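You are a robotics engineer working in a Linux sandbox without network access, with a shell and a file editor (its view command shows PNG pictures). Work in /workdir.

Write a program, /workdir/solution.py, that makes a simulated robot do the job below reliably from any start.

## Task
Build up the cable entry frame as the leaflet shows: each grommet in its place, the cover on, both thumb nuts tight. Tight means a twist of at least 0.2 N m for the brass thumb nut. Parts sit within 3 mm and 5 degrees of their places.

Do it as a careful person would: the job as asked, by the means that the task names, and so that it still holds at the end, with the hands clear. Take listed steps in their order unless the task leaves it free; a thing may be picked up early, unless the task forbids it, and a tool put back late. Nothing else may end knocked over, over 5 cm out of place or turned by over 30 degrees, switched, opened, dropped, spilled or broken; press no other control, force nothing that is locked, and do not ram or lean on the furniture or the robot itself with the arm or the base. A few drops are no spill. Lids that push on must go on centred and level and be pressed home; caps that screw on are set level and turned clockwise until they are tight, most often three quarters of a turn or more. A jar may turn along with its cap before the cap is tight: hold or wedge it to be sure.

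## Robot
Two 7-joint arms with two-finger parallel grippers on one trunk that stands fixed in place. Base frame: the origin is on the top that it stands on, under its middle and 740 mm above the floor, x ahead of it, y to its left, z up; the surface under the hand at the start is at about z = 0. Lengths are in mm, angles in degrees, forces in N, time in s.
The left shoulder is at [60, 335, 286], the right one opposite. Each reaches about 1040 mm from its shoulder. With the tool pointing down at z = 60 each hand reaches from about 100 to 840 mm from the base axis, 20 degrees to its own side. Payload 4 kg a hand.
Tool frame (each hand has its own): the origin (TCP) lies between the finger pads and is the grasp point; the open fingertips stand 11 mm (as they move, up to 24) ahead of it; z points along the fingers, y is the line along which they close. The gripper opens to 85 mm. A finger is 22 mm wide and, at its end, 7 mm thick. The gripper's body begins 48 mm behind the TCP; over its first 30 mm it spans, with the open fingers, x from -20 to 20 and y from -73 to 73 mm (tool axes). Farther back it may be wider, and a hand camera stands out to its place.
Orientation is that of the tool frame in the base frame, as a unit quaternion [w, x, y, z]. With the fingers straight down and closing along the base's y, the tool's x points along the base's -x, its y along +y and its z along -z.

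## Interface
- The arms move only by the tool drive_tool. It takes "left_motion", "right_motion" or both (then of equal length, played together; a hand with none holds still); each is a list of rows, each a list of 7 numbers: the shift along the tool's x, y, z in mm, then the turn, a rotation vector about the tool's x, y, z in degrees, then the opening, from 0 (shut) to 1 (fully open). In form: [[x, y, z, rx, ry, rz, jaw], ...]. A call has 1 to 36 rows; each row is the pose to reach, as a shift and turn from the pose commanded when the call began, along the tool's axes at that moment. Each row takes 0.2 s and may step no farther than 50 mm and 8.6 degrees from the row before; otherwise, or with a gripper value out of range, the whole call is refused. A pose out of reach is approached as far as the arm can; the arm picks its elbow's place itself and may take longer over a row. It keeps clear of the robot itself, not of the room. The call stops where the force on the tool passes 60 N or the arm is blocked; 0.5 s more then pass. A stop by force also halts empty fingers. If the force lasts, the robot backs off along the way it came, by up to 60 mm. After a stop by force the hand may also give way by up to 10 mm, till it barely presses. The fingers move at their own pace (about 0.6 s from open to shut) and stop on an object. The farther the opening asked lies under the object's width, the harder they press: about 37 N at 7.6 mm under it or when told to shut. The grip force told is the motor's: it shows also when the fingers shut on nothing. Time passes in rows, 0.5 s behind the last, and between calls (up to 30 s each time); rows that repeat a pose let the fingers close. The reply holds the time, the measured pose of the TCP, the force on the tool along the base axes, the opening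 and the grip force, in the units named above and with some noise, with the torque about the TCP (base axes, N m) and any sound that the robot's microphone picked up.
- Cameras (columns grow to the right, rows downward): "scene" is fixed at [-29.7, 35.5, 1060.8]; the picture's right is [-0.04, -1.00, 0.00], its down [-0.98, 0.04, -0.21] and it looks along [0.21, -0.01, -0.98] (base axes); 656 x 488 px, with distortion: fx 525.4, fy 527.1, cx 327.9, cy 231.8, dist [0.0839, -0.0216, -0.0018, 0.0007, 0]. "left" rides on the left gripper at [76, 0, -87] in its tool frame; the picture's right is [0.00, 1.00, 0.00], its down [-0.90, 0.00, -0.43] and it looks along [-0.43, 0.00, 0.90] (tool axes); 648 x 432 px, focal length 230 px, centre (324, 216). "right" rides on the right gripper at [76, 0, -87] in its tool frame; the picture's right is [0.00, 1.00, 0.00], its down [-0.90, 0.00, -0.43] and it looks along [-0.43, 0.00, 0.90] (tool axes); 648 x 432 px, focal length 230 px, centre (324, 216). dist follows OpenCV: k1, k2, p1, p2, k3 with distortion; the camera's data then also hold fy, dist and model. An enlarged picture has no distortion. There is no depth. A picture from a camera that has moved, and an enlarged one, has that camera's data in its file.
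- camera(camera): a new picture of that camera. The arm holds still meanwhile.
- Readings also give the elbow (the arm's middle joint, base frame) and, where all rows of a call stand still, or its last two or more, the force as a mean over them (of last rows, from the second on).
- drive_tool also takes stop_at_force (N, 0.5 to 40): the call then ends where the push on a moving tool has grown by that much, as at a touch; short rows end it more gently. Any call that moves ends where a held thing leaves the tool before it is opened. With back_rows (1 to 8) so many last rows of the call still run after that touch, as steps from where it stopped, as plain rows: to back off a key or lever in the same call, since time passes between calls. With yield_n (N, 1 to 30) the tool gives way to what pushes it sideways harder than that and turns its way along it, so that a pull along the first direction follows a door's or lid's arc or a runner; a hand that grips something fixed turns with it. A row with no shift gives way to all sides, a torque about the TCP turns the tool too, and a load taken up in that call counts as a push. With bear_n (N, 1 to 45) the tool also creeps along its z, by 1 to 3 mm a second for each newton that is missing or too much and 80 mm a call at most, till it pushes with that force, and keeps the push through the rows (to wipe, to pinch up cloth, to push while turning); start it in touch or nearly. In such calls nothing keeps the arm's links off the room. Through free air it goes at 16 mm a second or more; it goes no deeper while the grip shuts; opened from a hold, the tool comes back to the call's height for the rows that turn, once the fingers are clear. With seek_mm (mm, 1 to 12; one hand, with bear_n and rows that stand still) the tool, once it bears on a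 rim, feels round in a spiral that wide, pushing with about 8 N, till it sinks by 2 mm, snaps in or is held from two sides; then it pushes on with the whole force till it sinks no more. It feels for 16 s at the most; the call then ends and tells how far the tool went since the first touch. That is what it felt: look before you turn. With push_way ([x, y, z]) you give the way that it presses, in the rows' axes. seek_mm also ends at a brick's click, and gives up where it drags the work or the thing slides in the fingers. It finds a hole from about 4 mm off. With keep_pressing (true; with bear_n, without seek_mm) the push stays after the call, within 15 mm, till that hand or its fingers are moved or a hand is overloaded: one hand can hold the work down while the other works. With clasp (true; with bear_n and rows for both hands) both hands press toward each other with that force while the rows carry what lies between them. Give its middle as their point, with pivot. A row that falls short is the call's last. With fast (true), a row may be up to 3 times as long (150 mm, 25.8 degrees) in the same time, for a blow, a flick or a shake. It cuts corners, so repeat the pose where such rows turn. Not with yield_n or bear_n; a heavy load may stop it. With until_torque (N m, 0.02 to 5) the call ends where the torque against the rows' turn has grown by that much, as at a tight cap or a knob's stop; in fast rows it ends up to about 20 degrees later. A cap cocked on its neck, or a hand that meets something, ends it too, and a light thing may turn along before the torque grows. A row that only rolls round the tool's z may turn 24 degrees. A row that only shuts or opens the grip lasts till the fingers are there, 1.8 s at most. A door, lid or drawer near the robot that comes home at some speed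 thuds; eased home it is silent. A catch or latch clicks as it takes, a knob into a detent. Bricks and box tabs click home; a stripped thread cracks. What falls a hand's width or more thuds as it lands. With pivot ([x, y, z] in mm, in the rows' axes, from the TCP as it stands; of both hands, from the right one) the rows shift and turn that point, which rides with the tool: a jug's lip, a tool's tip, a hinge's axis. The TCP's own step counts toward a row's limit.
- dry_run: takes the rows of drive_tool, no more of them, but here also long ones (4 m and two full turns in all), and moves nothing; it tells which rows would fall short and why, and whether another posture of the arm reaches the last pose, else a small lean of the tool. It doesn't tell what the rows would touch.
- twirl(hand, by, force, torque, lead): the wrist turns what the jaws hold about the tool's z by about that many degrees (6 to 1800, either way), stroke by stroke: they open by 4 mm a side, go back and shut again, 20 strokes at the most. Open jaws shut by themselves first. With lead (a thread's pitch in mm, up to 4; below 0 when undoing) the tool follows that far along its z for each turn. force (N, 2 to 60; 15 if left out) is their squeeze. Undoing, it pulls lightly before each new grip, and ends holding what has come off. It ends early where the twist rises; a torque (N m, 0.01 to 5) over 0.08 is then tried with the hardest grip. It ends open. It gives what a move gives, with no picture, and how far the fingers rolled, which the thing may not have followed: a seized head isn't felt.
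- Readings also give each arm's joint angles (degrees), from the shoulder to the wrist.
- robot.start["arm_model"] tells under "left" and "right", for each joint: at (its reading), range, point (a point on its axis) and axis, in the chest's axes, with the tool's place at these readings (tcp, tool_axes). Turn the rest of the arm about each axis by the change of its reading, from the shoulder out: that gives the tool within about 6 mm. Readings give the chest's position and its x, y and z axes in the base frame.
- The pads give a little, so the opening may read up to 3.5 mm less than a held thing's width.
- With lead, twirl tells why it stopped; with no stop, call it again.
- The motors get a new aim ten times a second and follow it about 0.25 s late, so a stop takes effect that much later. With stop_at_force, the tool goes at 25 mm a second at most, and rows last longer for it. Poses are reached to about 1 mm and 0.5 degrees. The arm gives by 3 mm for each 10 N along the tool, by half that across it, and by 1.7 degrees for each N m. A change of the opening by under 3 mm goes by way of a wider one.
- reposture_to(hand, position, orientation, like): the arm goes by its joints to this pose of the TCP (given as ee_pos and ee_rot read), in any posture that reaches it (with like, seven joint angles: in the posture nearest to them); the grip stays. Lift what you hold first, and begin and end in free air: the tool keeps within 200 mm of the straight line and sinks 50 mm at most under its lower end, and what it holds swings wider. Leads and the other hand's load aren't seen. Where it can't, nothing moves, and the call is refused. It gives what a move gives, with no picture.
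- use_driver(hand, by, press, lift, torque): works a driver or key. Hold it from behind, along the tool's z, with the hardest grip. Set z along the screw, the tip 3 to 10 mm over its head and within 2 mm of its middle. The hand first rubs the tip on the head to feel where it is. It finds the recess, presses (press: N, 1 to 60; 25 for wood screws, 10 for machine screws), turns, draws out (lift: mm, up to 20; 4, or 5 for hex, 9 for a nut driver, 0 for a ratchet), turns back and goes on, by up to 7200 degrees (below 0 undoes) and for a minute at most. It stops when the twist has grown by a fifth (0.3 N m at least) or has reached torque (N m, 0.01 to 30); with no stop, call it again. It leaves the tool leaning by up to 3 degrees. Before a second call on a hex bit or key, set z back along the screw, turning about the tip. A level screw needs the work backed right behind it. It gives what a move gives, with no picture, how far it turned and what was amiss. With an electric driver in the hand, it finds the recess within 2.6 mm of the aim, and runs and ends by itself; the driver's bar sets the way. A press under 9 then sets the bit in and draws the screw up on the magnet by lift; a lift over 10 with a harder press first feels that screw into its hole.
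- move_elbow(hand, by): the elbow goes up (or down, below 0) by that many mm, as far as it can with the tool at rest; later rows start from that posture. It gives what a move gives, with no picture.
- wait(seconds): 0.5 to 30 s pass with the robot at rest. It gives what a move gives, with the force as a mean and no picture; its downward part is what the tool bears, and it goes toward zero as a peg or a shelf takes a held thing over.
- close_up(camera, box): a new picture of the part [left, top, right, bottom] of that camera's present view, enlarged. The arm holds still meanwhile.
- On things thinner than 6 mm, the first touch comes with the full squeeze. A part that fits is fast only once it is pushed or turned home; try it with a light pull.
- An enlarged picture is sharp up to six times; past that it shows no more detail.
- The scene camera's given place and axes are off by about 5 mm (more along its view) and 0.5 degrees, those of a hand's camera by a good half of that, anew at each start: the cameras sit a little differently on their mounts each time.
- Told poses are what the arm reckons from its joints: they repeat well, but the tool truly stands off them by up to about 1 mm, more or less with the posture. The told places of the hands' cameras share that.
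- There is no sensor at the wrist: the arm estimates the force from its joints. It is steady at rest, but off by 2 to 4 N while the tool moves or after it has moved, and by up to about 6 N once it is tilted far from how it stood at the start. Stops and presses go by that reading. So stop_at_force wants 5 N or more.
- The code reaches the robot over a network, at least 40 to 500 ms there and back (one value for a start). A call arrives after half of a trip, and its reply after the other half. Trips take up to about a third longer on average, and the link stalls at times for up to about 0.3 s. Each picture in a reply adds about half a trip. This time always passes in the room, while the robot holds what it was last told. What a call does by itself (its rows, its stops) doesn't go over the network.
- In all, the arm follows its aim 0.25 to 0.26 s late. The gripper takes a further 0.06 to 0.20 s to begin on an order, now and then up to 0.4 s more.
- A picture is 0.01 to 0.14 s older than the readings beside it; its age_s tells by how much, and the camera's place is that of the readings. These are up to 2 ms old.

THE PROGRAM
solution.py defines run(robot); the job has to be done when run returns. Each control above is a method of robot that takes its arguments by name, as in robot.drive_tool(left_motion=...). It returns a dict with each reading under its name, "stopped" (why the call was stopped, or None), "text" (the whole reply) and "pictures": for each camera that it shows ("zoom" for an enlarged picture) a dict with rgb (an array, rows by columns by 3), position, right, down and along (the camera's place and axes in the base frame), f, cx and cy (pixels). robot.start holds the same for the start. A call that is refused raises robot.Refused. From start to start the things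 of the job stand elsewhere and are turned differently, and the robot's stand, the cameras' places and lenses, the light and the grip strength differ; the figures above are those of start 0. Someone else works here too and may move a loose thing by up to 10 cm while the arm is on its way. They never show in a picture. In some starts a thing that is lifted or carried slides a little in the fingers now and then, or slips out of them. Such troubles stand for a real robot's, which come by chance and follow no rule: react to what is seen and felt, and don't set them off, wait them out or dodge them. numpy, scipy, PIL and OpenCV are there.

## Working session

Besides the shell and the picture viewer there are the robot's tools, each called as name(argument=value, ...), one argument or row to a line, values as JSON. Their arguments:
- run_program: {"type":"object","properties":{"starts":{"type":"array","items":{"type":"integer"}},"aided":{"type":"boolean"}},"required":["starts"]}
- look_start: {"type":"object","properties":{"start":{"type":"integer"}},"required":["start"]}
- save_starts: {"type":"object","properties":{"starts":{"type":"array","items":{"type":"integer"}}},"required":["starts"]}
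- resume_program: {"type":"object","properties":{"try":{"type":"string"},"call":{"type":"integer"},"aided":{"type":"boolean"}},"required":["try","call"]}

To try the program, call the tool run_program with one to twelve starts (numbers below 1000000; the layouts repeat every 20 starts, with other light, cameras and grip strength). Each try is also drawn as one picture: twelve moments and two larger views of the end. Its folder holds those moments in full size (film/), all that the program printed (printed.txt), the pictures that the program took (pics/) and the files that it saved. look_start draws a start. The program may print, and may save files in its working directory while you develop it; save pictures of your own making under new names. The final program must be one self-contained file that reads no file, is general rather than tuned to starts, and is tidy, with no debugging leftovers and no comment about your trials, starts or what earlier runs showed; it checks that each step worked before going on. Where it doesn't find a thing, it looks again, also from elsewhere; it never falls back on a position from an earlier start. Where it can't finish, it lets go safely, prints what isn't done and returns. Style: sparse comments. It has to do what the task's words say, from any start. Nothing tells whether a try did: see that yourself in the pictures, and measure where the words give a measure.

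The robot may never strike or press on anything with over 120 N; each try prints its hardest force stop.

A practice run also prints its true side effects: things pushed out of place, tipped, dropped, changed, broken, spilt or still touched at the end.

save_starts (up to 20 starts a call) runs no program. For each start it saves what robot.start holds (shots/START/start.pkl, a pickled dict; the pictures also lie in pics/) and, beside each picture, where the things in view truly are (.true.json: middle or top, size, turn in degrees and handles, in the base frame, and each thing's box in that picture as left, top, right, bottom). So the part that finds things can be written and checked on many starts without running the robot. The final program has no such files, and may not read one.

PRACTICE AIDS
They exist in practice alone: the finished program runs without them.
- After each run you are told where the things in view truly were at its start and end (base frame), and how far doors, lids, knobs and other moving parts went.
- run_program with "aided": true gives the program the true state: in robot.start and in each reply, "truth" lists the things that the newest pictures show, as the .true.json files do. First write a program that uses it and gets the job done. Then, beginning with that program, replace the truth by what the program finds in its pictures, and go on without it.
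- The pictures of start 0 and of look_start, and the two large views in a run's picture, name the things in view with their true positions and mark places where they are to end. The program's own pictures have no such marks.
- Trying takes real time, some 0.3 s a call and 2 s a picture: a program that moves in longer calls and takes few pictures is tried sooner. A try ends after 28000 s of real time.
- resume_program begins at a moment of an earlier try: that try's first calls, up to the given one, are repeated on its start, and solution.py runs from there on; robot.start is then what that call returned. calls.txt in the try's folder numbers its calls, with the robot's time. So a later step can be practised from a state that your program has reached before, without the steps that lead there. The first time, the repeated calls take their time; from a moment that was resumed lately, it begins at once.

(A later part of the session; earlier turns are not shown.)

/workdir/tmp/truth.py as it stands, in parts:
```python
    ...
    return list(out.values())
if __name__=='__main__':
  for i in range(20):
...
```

```bash
cd /workdir; mkdir -p dev; cat > dev/base0.py <<'E'
import numpy as np, cv2, pickle
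from scipy.spatial.transform import Rotation as Rot

def qmat(q):
    return Rot.from_quat([q[1], q[2], q[3], q[0]]).as_matrix()
def rz(a):
    return Rot.from_euler('z', a, degrees=True).as_matrix()
def ry(a):
    return Rot.from_euler('y', a, degrees=True).as_matrix()
DOWN = np.diag([-1.0, 1.0, -1.0])
def down(yaw=0, tilt=0):
    return rz(yaw) @ ry(-tilt) @ DOWN

class Bot:
    def __init__(s, robot):
        s.r = robot; s.last = robot.start
        s.cmd = {h: s.pose(h) for h in ('left', 'right')}
        s.jaw = {h: min(1, s.last[h+'_opening']/85) for h in ('left', 'right')}
        s.n = 0
    def pose(s, h):
        return np.array(s.last[h+'_ee_pos'], float), qmat(s.last[h+'_ee_rot'])
    def rows(s, h, p, R, jaw, step=45, turn=8):
        p0, R0 = s.cmd[h]
        d = R0.T @ (np.asarray(p, float) - p0)
        rv = Rot.from_matrix(R0.T @ R).as_rotvec(degrees=True)
        n = max(1, int(np.ceil(max(np.linalg.norm(d)/step, np.linalg.norm(rv)/turn))))
        return [list(map(float, [*(d*k/n), *(rv*k/n), jaw])) for k in range(1, n+1)]
    def move(s, h, p=None, R=None, jaw=None, step=45, turn=8, hold=0, **kw):
        p = s.cmd[h][0] if p is None else np.asarray(p, float)
        R = s.cmd[h][1] if R is None else R
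        jaw = s.jaw[h] if jaw is None else jaw
        rows = s.rows(h, p, R, jaw, step, turn)
        rows += [rows[-1]]*hold
        s.last = s.r.drive_tool(**{h+'_motion': rows}, **kw)
        s.jaw[h] = jaw
        s.cmd[h] = (p, R) if not s.last['stopped'] else s.pose(h)
        pm, Rm = s.pose(h)
        print(h, 'to', np.round(p, 1), 'err', np.round(pm-p, 2), np.round(Rot.from_matrix(Rm@R.T).as_rotvec(degrees=True), 2), 'F', s.last[h+'_force'], 'open', s.last[h+'_opening'], 'q', s.last[h+'_joint angles'], s.last['stopped'], 't', s.last['time_s'], list(s.last.get('pictures', {})))
        return s.last
    def save(s, name, pic):
        pickle.dump((pic, {k: v for k, v in s.last.items() if k != 'pictures'}), open(name+'.pkl', 'wb'))
        return pic
    def pic(s, cam, name):
        s.last = s.r.camera(camera=cam)
        return s.save(name, s.last['pictures'][cam])
    def zoom(s, cam, pt, half, name):
        p, R = s.pose(cam)
        c = p + R @ [76, 0, -87]
        v = R.T @ (np.asarray(pt, float) - c)
        z = v @ [-.43, 0, .9028]
        u = 324 + 230*v[1]/z; w = 216 + 230*(v @ [-.9028, 0, -.43])/z
        box = [int(max(0,u-half*1.5)), int(max(0,w-half)), int(min(648,u+half*1.5)), int(min(432,w+half))]
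        s.last = s.r.close_up(camera=cam, box=box)
        z = s.last['pictures']['zoom']
        print('zoom', name, box, {k: (v if k != 'rgb' else v.shape) for k, v in z.items()})
        return s.save(name, z)
E
cat dev/base0.py > solution.py; cat >> solution.py <<'E'
def run(robot):
    b = Bot(robot)
    b.move('right', [350, -330, 330])
    print(b.last['text'])
    b.move('left', [370, 36, 300], down(0, 55))
    b.pic('left', 'leaf')
    print(b.last['text'])
    b.zoom('left', [556, 36, 133], 120, 'leafz')
    print(b.last['text'])
    for k, (y, z) in enumerate([(180, 190), (80, 190), (-20, 190), (-120, 190), (170, 70), (50, 70), (-90, 70)]):
        b.zoom('left', [460+z*0.68, y, z], 45, f'leaf{k}')
    b.move('left', [330, 90, 130], down(0, 0))
    b.pic('left', 'fr')
    b.zoom('left', [310, 90, 30], 110, 'frz')
    b.zoom('left', [310, 150, 40], 50, 'frz1')
    b.zoom('left', [310, 90, 40], 50, 'frz2')
    b.zoom('left', [310, 30, 40], 50, 'frz3')
    b.zoom('left', [403, 47, 10], 36, 'nut')
    b.zoom('left', [400, 114, 10], 36, 'g1')
    b.zoom('left', [416, -6, 10], 36, 'g2')
    b.move('left', [270, 90, 100], down(0, 30))
    b.pic('left', 'fr2')
    b.zoom('left', [310, 90, 30], 110, 'fr2z')
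    b.zoom('left', [310, 150, 40], 50, 'fr2z1')
    b.zoom('left', [310, 30, 40], 50, 'fr2z3')
    b.zoom('left', [230, 71, 10], 50, 'g3')
    b.zoom('left', [218, 124, 10], 50, 'g4')
    b.zoom('left', [403, 47, 10], 36, 'nut2')
E
```

```text
(no output)
```

run_program(
  starts=[0],
  aided=true,
)

```text
start 0: the program crashed; ended at 6 s after 3 calls; force stops 0; side effects: none; picture: runs/002_start0/film.png
truly, at the start (base frame, mm): grey grommet middle [416.0, -6.0, 12.0], turned -115.0 degrees; blue grommet middle [438.0, 371.0, 12.0], turned -111.0 degrees; black grommet middle [400.0, 114.0, 12.0], turned -34.0 degrees; grey grommet middle [159.0, 37.0, 12.0], turned 43.0 degrees; red grommet middle [230.0, 71.0, 12.0], turned 86.0 degrees; green grommet middle [205.0, 213.0, 12.0], turned -19.0 degrees; red grommet middle [167.0, 98.0, 12.0], turned 165.0 degrees; grey grommet middle [386.0, 454.0, 12.0], turned 87.0 degrees; blue grommet middle [218.0, 124.0, 12.0], turned 89.0 degrees; black grommet middle [141.0, -108.0, 12.0], turned 157.0 degrees; frame cover middle [570.0, 321.0, 7.0], turned 163.0 degrees; brass thumb nut middle [403.0, 47.0, 8.0], turned 91.0 degrees; brass thumb nut middle [261.0, -142.0, 12.0], turned -108.0 degrees; leaflet middle [556.0, 36.0, 133.0], turned -89.0 degrees; white parts tray middle [318.0, -189.0, 6.0], turned -90.0 degrees; white parts tray middle [310.0, 325.0, 6.0], turned -90.0 degrees
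truly, at the end (base frame, mm): grey grommet middle [416.0, -6.0, 12.0], turned -115.0 degrees; blue grommet middle [438.0, 371.0, 12.0], turned -111.0 degrees; black grommet middle [400.0, 114.0, 12.0], turned -34.0 degrees; grey grommet middle [159.0, 37.0, 12.0], turned 43.0 degrees; red grommet middle [230.0, 71.0, 12.0], turned 86.0 degrees; red grommet middle [167.0, 98.0, 12.0], turned 165.0 degrees; grey grommet middle [386.0, 454.0, 12.0], turned 87.0 degrees; blue grommet middle [218.0, 124.0, 12.0], turned 89.0 degrees; black grommet middle [141.0, -108.0, 12.0], turned 157.0 degrees; frame cover middle [570.0, 321.0, 7.0], turned 163.0 degrees; brass thumb nut middle [403.0, 47.0, 8.0], turned 91.0 degrees; brass thumb nut middle [261.0, -142.0, 12.0], turned -108.0 degrees; leaflet middle [556.0, 36.0, 133.0], turned -89.0 degrees; white parts tray middle [318.0, -189.0, 6.0], turned -90.0 degrees; white parts tray middle [310.0, 325.0, 6.0], turned -90.0 degrees
right to [ 350. -330.  330.] err [-0.3 -0.3  0.4] [ 0.11 -0.11  0.  ] F [-0.6, 0.5, 0.5] open 85.0 q [-72.5, 30.9, -107.9, 103.2, 29.3, 87.4, 140.5] None t 3.2 []
time_s: 3.2
left_ee_pos: [436.5, 144.1, 305.3]
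left_ee_rot: [0.0, 0.001, 1.0, 0.0]
left_force: [0.2, -0.8, 1.3]
left_torque: [0.0, -0.11, 0.0]
left_opening: 85.0
left_grasp_force: 0.0
left_joint angles: [2.7, 18.9, -32.5, 87.3, 10.3, 76.8, 143.9]
left_elbow: [193.1, 329.9, 684.8]
right_ee_pos: [349.7, -330.3, 330.4]
right_ee_rot: [0.001, 0.0, 1.0, 0.001]
right_force: [-0.6, 0.5, 0.5]
right_torque: [-0.12, -0.09, -0.11]
right_opening: 85.0
right_grasp_force: 0.1
right_joint angles: [-72.5, 30.9, -107.9, 103.2, 29.3, 87.4, 140.5]
right_elbow: [110.0, -535.0, 649.9]
right joints allow a turn about the tool's z of: [350.0, -70.0]
chest position: [0.2, 0.1, 285.9]
chest axes: [[1.0, -0.0001, 0.0], [0.0001, 1.0, 0.0], [0.0, 0.0, 1.0]]
left to [370.  36. 300.] err [-0.7 -0.2 -0.2] [-0.05 -0.18  0.1 ] F [0.8, -0.6, 1.4] open 85.0 q [58.3, 12.3, -24.4, 123.7, 72.3, 64.6, 51.8] None t 5.7 []
taken
Traceback (most recent call last):
  File "solution.py", line 64, in run
    b.zoom('left', [556, 36, 133], 120, 'leafz')
    ~~~~~~^^^^^^^^^^^^^^^^^^^^^^^^^^^^^^^^^^^^^^
  File "solution.py", line 47, in zoom
    p, R = s.pose(cam)
           ~~~~~~^^^^^
  File "solution.py", line 21, in pose
    return np.array(s.last[h+'_ee_pos'], float), qmat(s.last[h+'_ee_rot'])
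                    ~~~~~~^^^^^^^^^^^^^
KeyError: 'left_ee_pos'
```

```bash
cd /workdir; python3 - <<'E'
import re
for f in ['dev/base0.py','solution.py']:
    s=open(f).read()
    s=s.replace("""        s.last = s.r.camera(camera=cam)
        return s.save(name, s.last['pictures'][cam])""","""        s.rep = s.r.camera(camera=cam)
        return s.save(name, s.rep['pictures'][cam])""")
    s=s.replace("""        s.last = s.r.close_up(camera=cam, box=box)
        z = s.last['pictures']['zoom']""","""        s.rep = s.r.close_up(camera=cam, box=box)
        z = s.rep['pictures']['zoom']""")
    s=s.replace("""'leaf')
    print(b.last['text'])""","""'leaf')
    print(b.rep.keys(), b.rep['text'])""").replace("""'leafz')
    print(b.last['text'])""","""'leafz')
    print(b.rep.keys(), b.rep['text'])""")
    open(f,'w').write(s)
E
```

```text
(no output)
```

run_program(
  starts=[0],
)

```text
start 0: the program ran to its end; ended at 15 s after 28 calls; force stops 0; side effects: none; picture: runs/003_start0/film.png
truly, at the start (base frame, mm): grey grommet middle [416.0, -6.0, 12.0], turned -115.0 degrees; blue grommet middle [438.0, 371.0, 12.0], turned -111.0 degrees; black grommet middle [400.0, 114.0, 12.0], turned -34.0 degrees; grey grommet middle [159.0, 37.0, 12.0], turned 43.0 degrees; red grommet middle [230.0, 71.0, 12.0], turned 86.0 degrees; green grommet middle [205.0, 213.0, 12.0], turned -19.0 degrees; red grommet middle [167.0, 98.0, 12.0], turned 165.0 degrees; grey grommet middle [386.0, 454.0, 12.0], turned 87.0 degrees; blue grommet middle [218.0, 124.0, 12.0], turned 89.0 degrees; black grommet middle [141.0, -108.0, 12.0], turned 157.0 degrees; frame cover middle [570.0, 321.0, 7.0], turned 163.0 degrees; brass thumb nut middle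 [403.0, 47.0, 8.0], turned 91.0 degrees; brass thumb nut middle [261.0, -142.0, 12.0], turned -108.0 degrees; leaflet middle [556.0, 36.0, 133.0], turned -89.0 degrees; white parts tray middle [318.0, -189.0, 6.0], turned -90.0 degrees; white parts tray middle [310.0, 325.0, 6.0], turned -90.0 degrees
truly, at the end (base frame, mm): grey grommet middle [416.0, -6.0, 12.0], turned -115.0 degrees; blue grommet middle [438.0, 371.0, 12.0], turned -111.0 degrees; black grommet middle [400.0, 114.0, 12.0], turned -34.0 degrees; grey grommet middle [159.0, 37.0, 12.0], turned 43.0 degrees; red grommet middle [230.0, 71.0, 12.0], turned 86.0 degrees; green grommet middle [205.0, 213.0, 12.0], turned -19.0 degrees; red grommet middle [167.0, 98.0, 12.0], turned 165.0 degrees; grey grommet middle [386.0, 454.0, 12.0], turned 87.0 degrees; blue grommet middle [218.0, 124.0, 12.0], turned 89.0 degrees; black grommet middle [141.0, -108.0, 12.0], turned 157.0 degrees; frame cover middle [570.0, 321.0, 7.0], turned 163.0 degrees; brass thumb nut middle [403.0, 47.0, 8.0], turned 91.0 degrees; brass thumb nut middle [261.0, -142.0, 12.0], turned -108.0 degrees; white parts tray middle [310.0, 325.0, 6.0], turned -90.0 degrees; leaflet middle [556.0, 36.0, 133.0], turned -89.0 degrees; white parts tray middle [318.0, -189.0, 6.0], turned -90.0 degrees
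8.0, 'cy': -24.0, 'age_s': 0.104, 'rgb': (432, 648, 3)}
zoom g1 [293, 218, 401, 290] {'position': array([253. ,  90. , 216.1]), 'right': array([ 2.0e-04,  1.0e+00, -2.8e-03]), 'down': array([0.9017, 0.0011, 0.4324]), 'along': array([ 0.4324, -0.0026, -0.9017]), 'f': 1379.3, 'cx': 186.0, 'cy': -12.0, 'age_s': 0.081, 'rgb': (432, 648, 3)}
zoom g2 [185, 230, 293, 302] {'position': array([253. ,  90. , 216.1]), 'right': array([ 2.0e-04,  1.0e+00, -2.8e-03]), 'down': array([0.9017, 0.0011, 0.4325]), 'along': array([ 0.4325, -0.0026, -0.9017]), 'f': 1379.3, 'cx': 834.0, 'cy': -84.0, 'age_s': 0.09, 'rgb': (432, 648, 3)}
left to [270.  90. 100.] err [ 0.7 -0.2  0. ] [-0.19  0.2  -0.17] F [2.0, 0.2, 1.3] open 85.0 q [90.6, 23.6, 18.3, 142.6, 74.8, 22.1, 33.8] None t 13.5 []
zoom fr2z [159, 101, 489, 321] {'position': array([161.2,  90.3, 137.1]), 'right': array([ 0.0042,  1.    , -0.0015]), 'down': array([ 0.5695, -0.0012,  0.822 ]), 'along': array([ 0.822 , -0.0044, -0.5695]), 'f': 451.4, 'cx': 324.0, 'cy': 225.8, 'age_s': 0.083, 'rgb': (432, 648, 3)}
zoom fr2z1 [327, 171, 477, 271] {'position': array([161.3,  90.3, 137.1]), 'right': array([ 0.004 ,  1.    , -0.0016]), 'down': array([ 0.5696, -0.0011,  0.822 ]), 'along': array([ 0.822 , -0.0043, -0.5696]), 'f': 993.1, 'cx': -13.0, 'cy': 194.4, 'age_s': 0.093, 'rgb': (432, 648, 3)}
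zoom fr2z3 [172, 171, 322, 271] {'position': array([161.3,  90.3, 137.2]), 'right': array([ 0.0039,  1.    , -0.0018]), 'down': array([ 0.5696, -0.0009,  0.822 ]), 'along': array([ 0.822 , -0.0043, -0.5696]), 'f': 993.1, 'cx': 656.6, 'cy': 194.4, 'age_s': 0.103, 'rgb': (432, 648, 3)}
zoom g3 [215, 48, 365, 148] {'position': array([161.3,  90.2, 137.2]), 'right': array([ 0.0039,  1.    , -0.0019]), 'down': array([ 5.697e-01, -8.000e-04,  8.219e-01]), 'along': array([ 0.8219, -0.0043, -0.5697]), 'f': 993.1, 'cx': 470.9, 'cy': 725.8, 'age_s': 0.08, 'rgb': (432, 648, 3)}
zoom g4 [315, 25, 465, 125] {'position': array([161.3,  90.2, 137.2]), 'right': array([ 0.0039,  1.    , -0.002 ]), 'down': array([ 5.697e-01, -7.000e-04,  8.219e-01]), 'along': array([ 0.8219, -0.0044, -0.5697]), 'f': 993.1, 'cx': 38.9, 'cy': 825.1, 'age_s': 0.08, 'rgb': (432, 648, 3)}
zoom nut2 [234, 207, 342, 279] {'position': array([161.3,  90.2, 137.2]), 'right': array([ 0.0039,  1.    , -0.002 ]), 'down': array([ 5.697e-01, -7.000e-04,  8.219e-01]), 'along': array([ 0.8219, -0.0044, -0.5697]), 'f': 1379.3, 'cx': 540.0, 'cy': 54.0, 'age_s': 0.079, 'rgb': (432, 648, 3)}
```

```bash
cd /workdir; ls runs/003_start0 runs/003_start0/pics; cat runs/003_start0/calls.txt | cut -c1-200| head -12; cat > dev/mont.py <<'E'
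import sys,pickle,cv2,numpy as np,os
def load(f):
    if f.endswith('.pkl'):
        p=pickle.load(open(f,'rb'))
        p=p[0] if isinstance(p,tuple) else p
        return np.ascontiguousarray(p['rgb'][...,::-1])
    return cv2.imread(f)
def mont(ims,cols,out,scale=1.0,labels=None):
    h=max(i.shape[0] for i in ims); w=max(i.shape[1] for i in ims)
    rows=(len(ims)+cols-1)//cols
    M=np.zeros((rows*h,cols*w,3),np.uint8)
    for k,i in enumerate(ims):
        i=i.copy()
        if labels: cv2.putText(i,labels[k],(4,16),0,0.55,(0,255,255),2)
        M[k//cols*h:k//cols*h+i.shape[0],k%cols*w:k%cols*w+i.shape[1]]=i
    if scale!=1: M=cv2.resize(M,None,fx=scale,fy=scale,interpolation=cv2.INTER_AREA if scale<1 else cv2.INTER_CUBIC)
    cv2.imwrite(out,M)
if __name__=='__main__':
    out,cols,scale,rot=sys.argv[1],int(sys.argv[2]),float(sys.argv[3]),int(sys.argv[4])
    fs=sys.argv[5:]
    ims=[load(f) for f in fs]
    if rot: ims=[np.ascontiguousarray(i[::-1,::-1]) for i in ims]
    mont(ims,cols,out,scale,[os.path.basename(f)[:-4] for f in fs])
E
R=runs/003_start0; python3 dev/mont.py tmp/a.png 3 1 1 $R/leaf.pkl $R/leafz.pkl $R/leaf[0-6].pkl;  python3 dev/mont.py tmp/b.png 3 1 1 $R/fr.pkl $R/frz*.pkl $R/nut.pkl $R/g1.pkl $R/g2.pkl;  python3 dev/mont.py tmp/c.png 3 1 1 $R/fr2*.pkl $R/nut2.pkl $R/g3.pkl $R/g4.pkl
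```

```text
runs/003_start0:
calls.txt
film
film.png
fr.pkl
fr2.pkl
fr2z.pkl
fr2z1.pkl
fr2z3.pkl
frz.pkl
frz1.pkl
frz2.pkl
frz3.pkl
g1.pkl
g2.pkl
g3.pkl
g4.pkl
leaf.pkl
leaf0.pkl
leaf1.pkl
leaf2.pkl
leaf3.pkl
leaf4.pkl
leaf5.pkl
leaf6.pkl
leafz.pkl
nut.pkl
nut2.pkl
pics
printed.txt
solution.py

runs/003_start0/pics:
000_left.json
000_left.png
000_right.json
000_right.png
000_scene.json
000_scene.png
004_left.json
004_left.png
005_zoom.json
005_zoom.png
006_zoom.json
006_zoom.png
007_zoom.json
007_zoom.png
008_zoom.json
008_zoom.png
009_zoom.json
009_zoom.png
010_zoom.json
010_zoom.png
011_zoom.json
011_zoom.png
012_zoom.json
012_zoom.png
014_left.json
014_left.png
015_zoom.json
015_zoom.png
016_zoom.json
016_zoom.png
017_zoom.json
017_zoom.png
018_zoom.json
018_zoom.png
019_zoom.json
019_zoom.png
021_zoom.json
021_zoom.png
022_zoom.json
022_zoom.png
024_left.json
024_left.png
025_zoom.json
025_zoom.png
026_zoom.json
026_zoom.png
027_zoom.json
027_zoom.png
028_zoom.json
028_zoom.png
029_zoom.json
029_zoom.png
030_zoom.json
030_zoom.png
1 3.2 s drive_tool
2 5.7 s drive_tool
3 5.8 s camera
4 6.0 s close_up
5 6.2 s close_up
6 6.4 s close_up
7 6.6 s close_up
8 6.8 s close_up
9 7.0 s close_up
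10 7.2 s close_up
11 7.5 s close_up
12 9.6 s drive_tool
```

View /workdir/tmp/a.png

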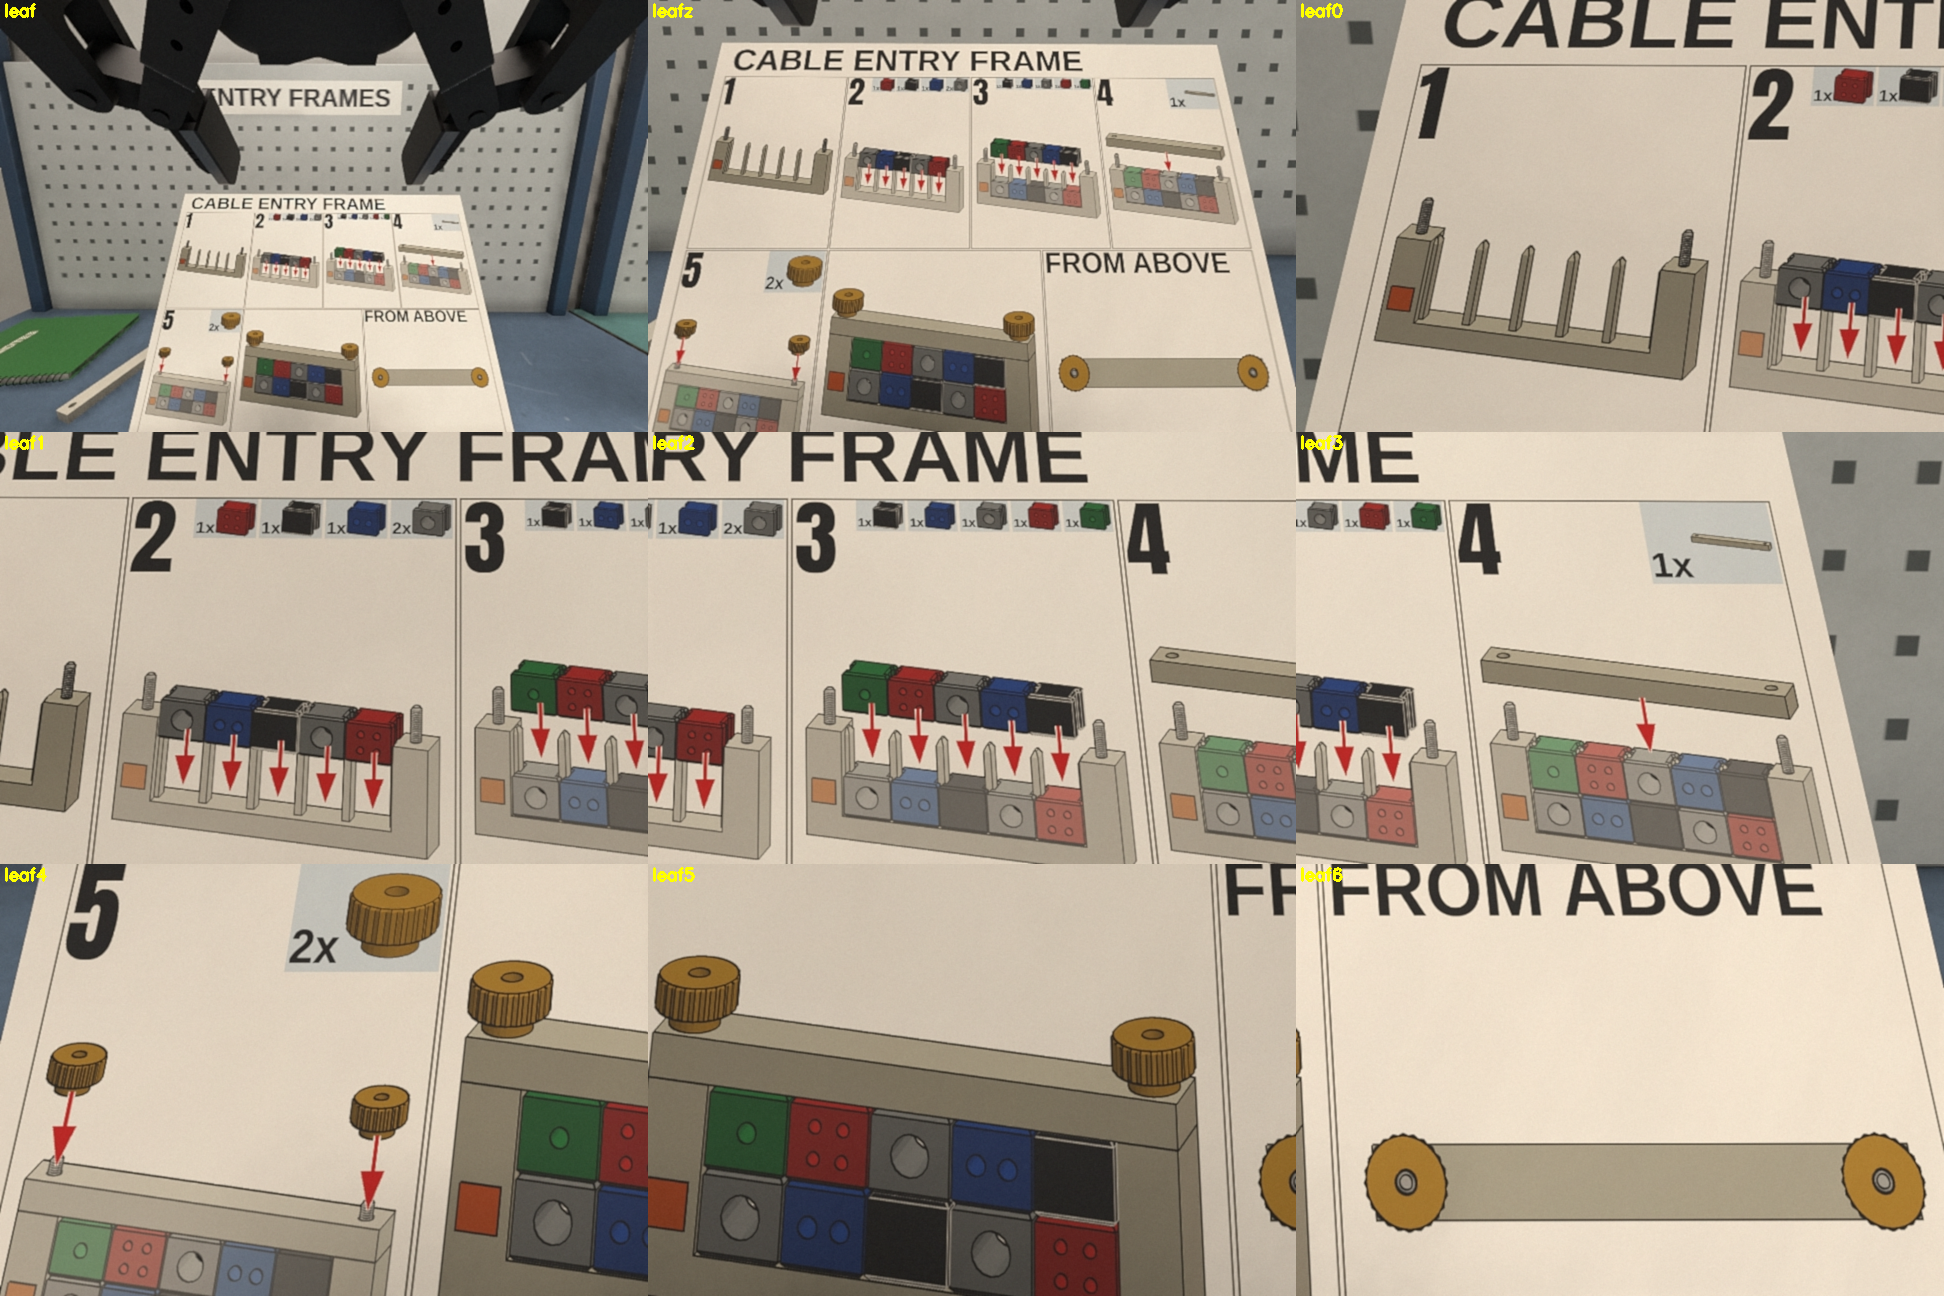

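View /workdir/tmp/b.png

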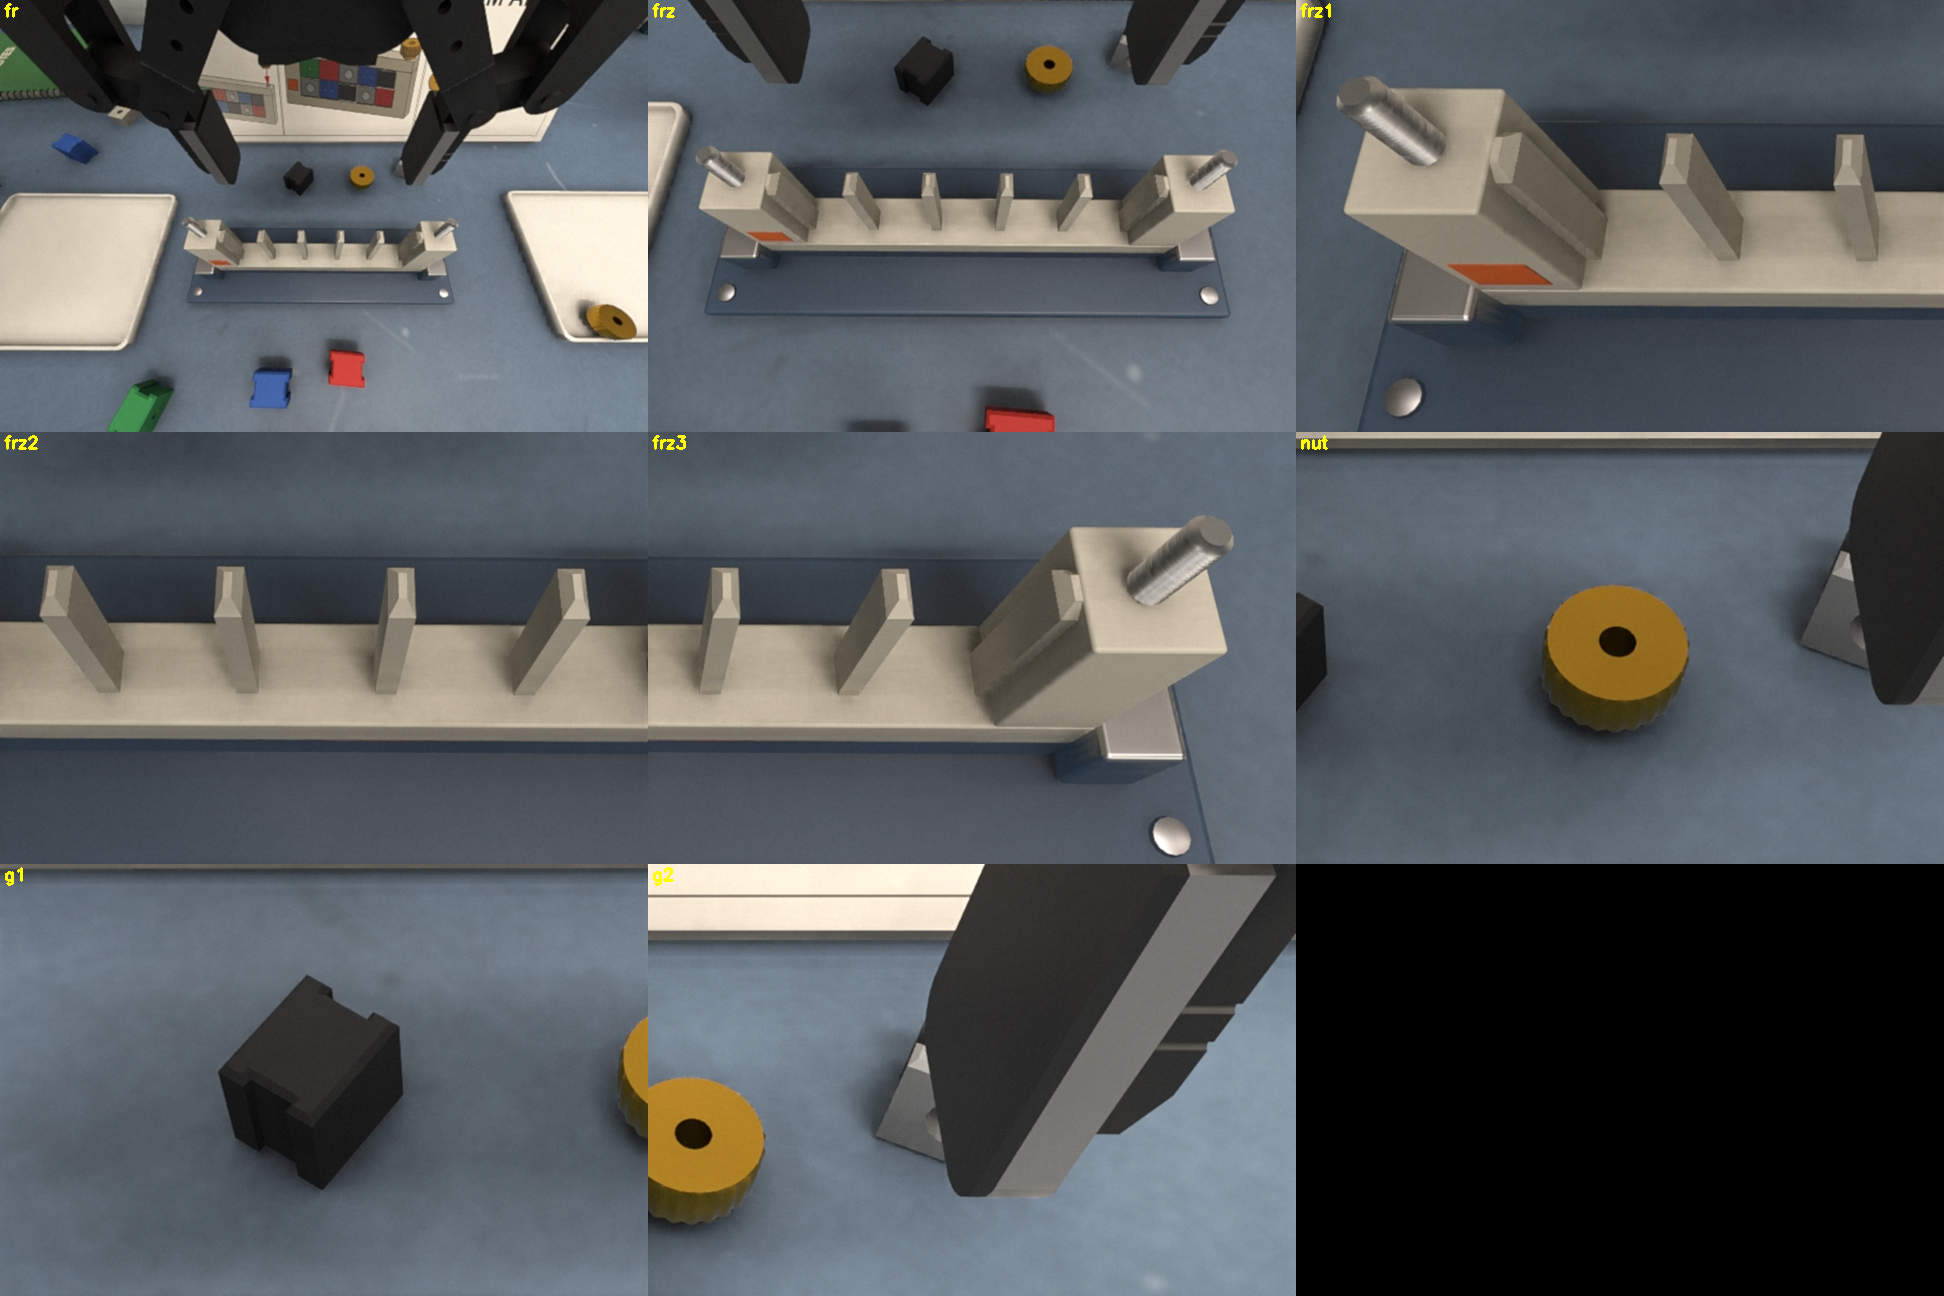

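View /workdir/tmp/c.png

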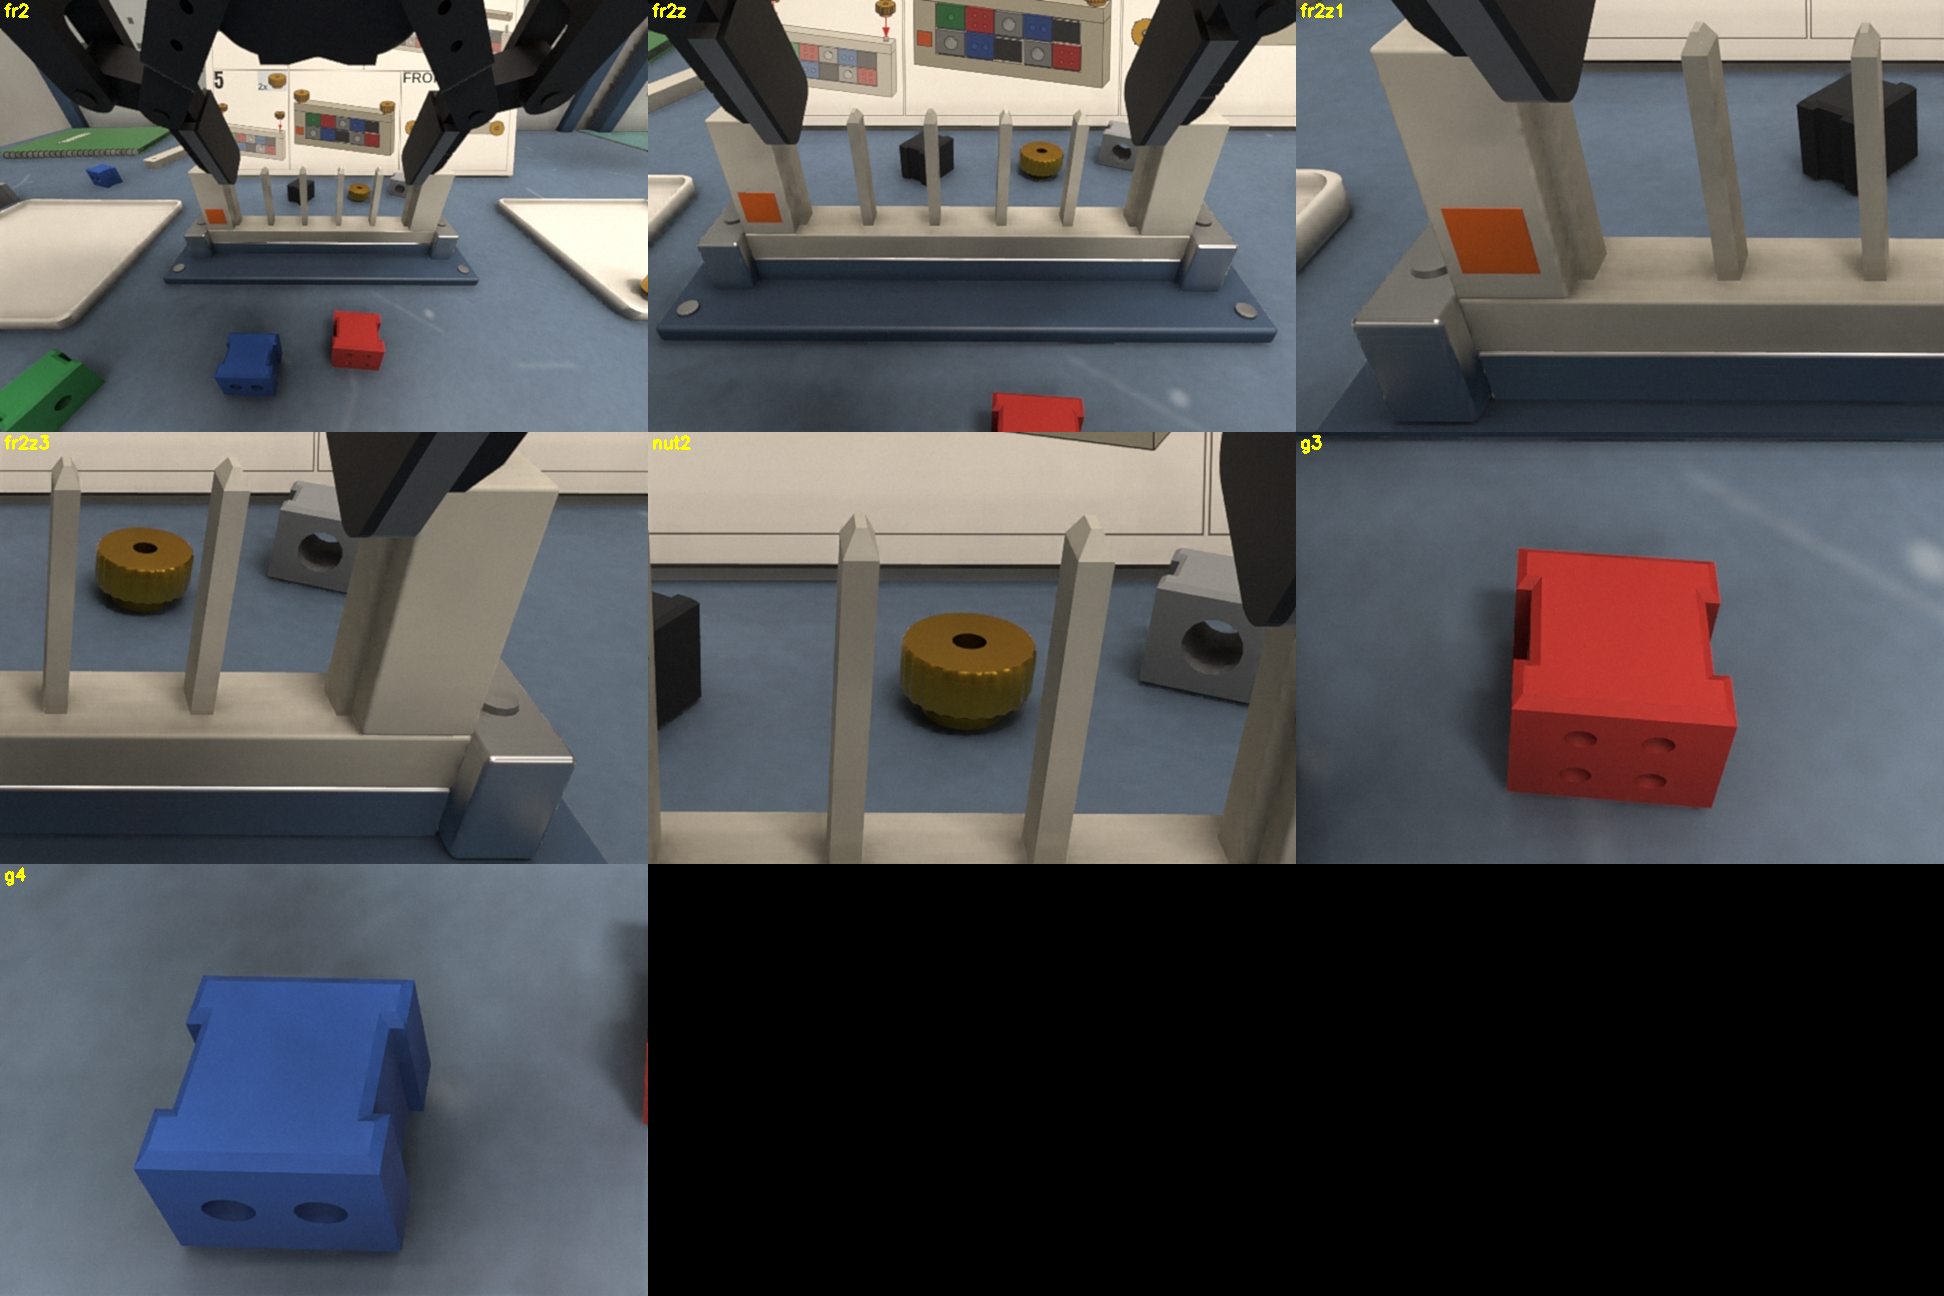

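```bash
cd /workdir; cat > dev/tri.py <<'E'
import pickle,numpy as np
def ld(f):
    p=pickle.load(open(f,'rb')); return p[0]
def ray(p,u,v,rot=True):
    if rot: u,v=p['rgb'].shape[1]-u,p['rgb'].shape[0]-v
    d=p['along']+p['right']*(u-p['cx'])/p['f']+p['down']*(v-p['cy'])/p['f']
    return p['position'],d/np.linalg.norm(d)
def tri(*rays):
    A=np.zeros((3,3));b=np.zeros(3)
    for o,d in rays:
        M=np.eye(3)-np.outer(d,d);A+=M;b+=M@o
    x=np.linalg.solve(A,b)
    return x.round(1),[round(float(np.linalg.norm(np.cross(x-o,d))),2) for o,d in rays]
def onz(r,z):
    o,d=r; return (o+d*(z-o[2])/d[2]).round(1)
def onx(r,x):
    o,d=r; return (o+d*(x-o[0])/d[0]).round(1)
E
python3 - <<'E'
import sys; sys.path.insert(0,'dev')
from tri import *
R='runs/003_start0/'
a1,a2,a3,az=[ld(R+n+'.pkl') for n in('frz1','frz2','frz3','frz')]
b1,b3,bz=[ld(R+n+'.pkl') for n in('fr2z1','fr2z3','fr2z')]
print('post FL top',tri(ray(a1,1345-1296,212),ray(b1,1371-1296,50)))
print('post FR top(right post)',tri(ray(a3,1226-648,652-432),ray(b3,558,490-432)))
print('orange TL',tri(ray(a1,1448-1296,264),ray(b1,1442-1296,208)))
print('orange TR',tri(ray(a1,1529-1296,265),ray(b1,1524-1296,209)))
print('orange BL',tri(ray(a1,1479-1296,284),ray(b1,1462-1296,273)))
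print('orange BR',tri(ray(a1,1553-1296,285),ray(b1,1540-1296,274)))
print('post inner bottom front',tri(ray(a1,1584-1296,288),ray(b1,1570-1296,297)))
print('rpost inner bottom front',tri(ray(a3,996-648,725-432),ray(b3,362,733-432)))
print('rib1 bottom FL',tri(ray(a1,1719-1296,260),ray(b1,1716-1296,280)))
print('rib1 bottom FR',tri(ray(a1,1740-1296,260),ray(b1,1743-1296,280)))
print('rib2 bottom FL',tri(ray(a1,1855-1296,261),ray(b1,1861-1296,281)))
print('rib1 shoulder FL',tri(ray(a1,1661-1296,183),ray(b1,1681-1296,56)))
print('rib1 shoulder FR',tri(ray(a1,1688-1296,183),ray(b1,1716-1296,56)))
print('rivet L',tri(ray(az,727-648,292),ray(bz,688-648,308)))
print('rivet R',tri(ray(az,1209-648,296),ray(bz,1246-648,310)))
print('plate FL',tri(ray(az,706-648,312),ray(bz,659-648,328)))
print('plate FR',tri(ray(az,1229-648,316),ray(bz,1276-648,331)))
print('clamp FL',tri(ray(a1,1390-1296,320),ray(b1,1354-1296,323)))
print('clamp FR',tri(ray(a1,1470-1296,321),ray(b1,1440-1296,323)))
print('nut top',tri(ray(ld(R+'nut.pkl'),1617-1296,641-432),ray(ld(R+'nut2.pkl'),969-648,641-432)))
for z in (74,76,78):
  print(z,[onz(ray(a1,u-1296,v),z) for u,v in[(1345,212),(1478,212),(1504,90)]],[onz(ray(a3,u-648,v-432),z) for u,v in[(1226,652),(1093,652),(1071,528)]], onz(ray(a1,1428-1296,150),z),onz(ray(a3,1145-648,589-432),z))
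for z in (94,96,98,100):
  print(z,onz(ray(a1,1358-1296,96),z),onz(ray(a3,1211-648,537-432),z))
E
```

```text
post FL top (array([297.4, 176.6,  76.6]), [0.72, 0.72])
post FR top(right post) (array([296.6,   5.7,  75.7]), [0.25, 0.25])
orange TL (array([296.9, 174. ,  49.2]), [0.68, 0.68])
orange TR (array([296.8, 160.4,  49. ]), [0.49, 0.49])
orange BL (array([296.6, 174.2,  36.2]), [0.61, 0.61])
orange BR (array([296.5, 160.8,  36.1]), [0.53, 0.53])
post inner bottom front (array([297.2, 157.2,  30.5]), [0.5, 0.5])
rpost inner bottom front (array([296.5,  25. ,  30.1]), [0.18, 0.18])
rib1 bottom FL (array([302.7, 132.8,  30. ]), [0.27, 0.27])
rib1 bottom FR (array([302.7, 128.4,  30. ]), [0.67, 0.67])
rib2 bottom FL (array([302.5, 106.9,  29.9]), [0.26, 0.26])
rib1 shoulder FL (array([303.1, 132.6,  73. ]), [0.47, 0.47])
rib1 shoulder FR (array([303.1, 127.8,  73.1]), [1.1, 1.1])
rivet L (array([280.9, 198.2,   7.2]), [0.42, 0.42])
rivet R (array([279.2, -14.6,   7.3]), [0.17, 0.17])
plate FL (array([272.9, 206. ,   5.3]), [0.85, 0.85])
plate FR (array([271.1, -22.6,   4.9]), [0.29, 0.29])
clamp FL (array([291.6, 192.4,  29.5]), [0.7, 0.7])
clamp FR (array([291.3, 177.6,  29.6]), [0.59, 0.59])
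nut top (array([400.6,  47.6,  11.3]), [0.12, 0.12])
74 [array([298.1, 179. ,  74. ]), array([298.1, 159.3,  74. ]), array([318. , 159.3,  74. ])] [array([297.1,   4.4,  74. ]), array([297.1,  24.2,  74. ]), array([317.3,  23.8,  74. ])] [308. 169.  74.] [307.   14.3  74. ]
76 [array([297.5, 177.8,  76. ]), array([297.5, 158.4,  76. ]), array([317.1, 158.3,  76. ])] [array([296.5,   5.6,  76. ]), array([296.5,  25.1,  76. ]), array([316.4,  24.7,  76. ])] [307.2 167.8  76. ] [306.3  15.4  76. ]
78 [array([296.8, 176.5,  78. ]), array([296.9, 157.4,  78. ]), array([316.2, 157.4,  78. ])] [array([295.8,   6.8,  78. ]), array([295.8,  26.1,  78. ]), array([315.5,  25.6,  78. ])] [306.4 166.7  78. ] [305.5  16.5  78. ]
94 [308. 169.  94.] [306.9  14.5  94. ]
96 [307.1 167.7  96. ] [306.   15.7  96. ]
98 [306.2 166.4  98. ] [305.1  17.   98. ]
100 [305.3 165.1 100. ] [304.3  18.2 100. ]
```

```bash
cd /workdir; cat >> dev/base0.py <<'E'
    def box(s, cam, box, name):
        s.rep = s.r.close_up(camera=cam, box=box)
        return s.save(name, s.rep['pictures']['zoom'])
E
cat dev/base0.py > solution.py; cat >> solution.py <<'E'
def run(robot):
    b = Bot(robot)
    F = np.array([310, 91, 0.])
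    def turn(h, yaw):
        b.move(h, None, down(yaw))
        print([l for l in b.last['text'].split('\n') if 'allow' in l])
    for h, o, sg in (('left', 'right', 1), ('right', 'left', -1)):
        b.move(o, [350, -sg*330, 330], down(0))
        b.move(h, [310, 91, 200], down(0))
        for k, j in enumerate((1, .6, .35, .235, 0)):
            b.move(h, jaw=j, hold=4)
            b.pic(h, f'{h}_fing{k}')
            b.box(h, [189, 225, 459, 405], f'{h}_fingz{k}')
            if k == 0:
                b.box(h, [160, 235, 268, 307], f'{h}_fingl{k}')
                b.box(h, [380, 235, 488, 307], f'{h}_fingr{k}')
            if k > 1:
                b.box(h, [270, 235, 378, 307], f'{h}_fingm{k}')
        b.move(h, jaw=1)
        r = robot.dry_run(**{h+'_motion': [[0,0,0,0,0,90,1],[0,0,0,0,0,179,1],[0,0,0,0,0,270,1], [0,0,0,0,0,340,1]]})
        print(r['text'], {k: v for k, v in r.items() if k != 'text'})
        r = robot.dry_run(**{h+'_motion': [[0,0,0,0,0,-30,1],[0,0,0,0,0,-60,1],[0,0,0,0,0,-90,1]]})
        print(r['text'])
        for yaw in (0, -45, -90, -135, -180, -225, -270):
            b.move(h, F + [0, 0, 160] + rz(yaw) @ [35, 0, 0], down(yaw), hold=2)
            print([l for l in b.last['text'].split('\n') if 'allow' in l])
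            b.zoom(h, F + [0, 0, 50], 115, f'{h}_f{-yaw}')
            b.zoom(h, F + [0, 70, 70], 50, f'{h}_fa{-yaw}')
            b.zoom(h, F + [0, -70, 70], 50, f'{h}_fb{-yaw}')
        b.move(h, [310, 91, 250], down(-135))
        b.move(h, [310, 91, 250], down(0))
    b.move('left', [330, 170, 200], down(0), jaw=.4)
    b.move('right', [330, -170, 250], down(0))
    b.move('right', [330, -130, 330], Rot.from_euler('x', 60, degrees=True).as_matrix() @ down(0))
    b.pic('right', 'other')
    b.pic('scene', 'sc')
E
```

```text
(no output)
```

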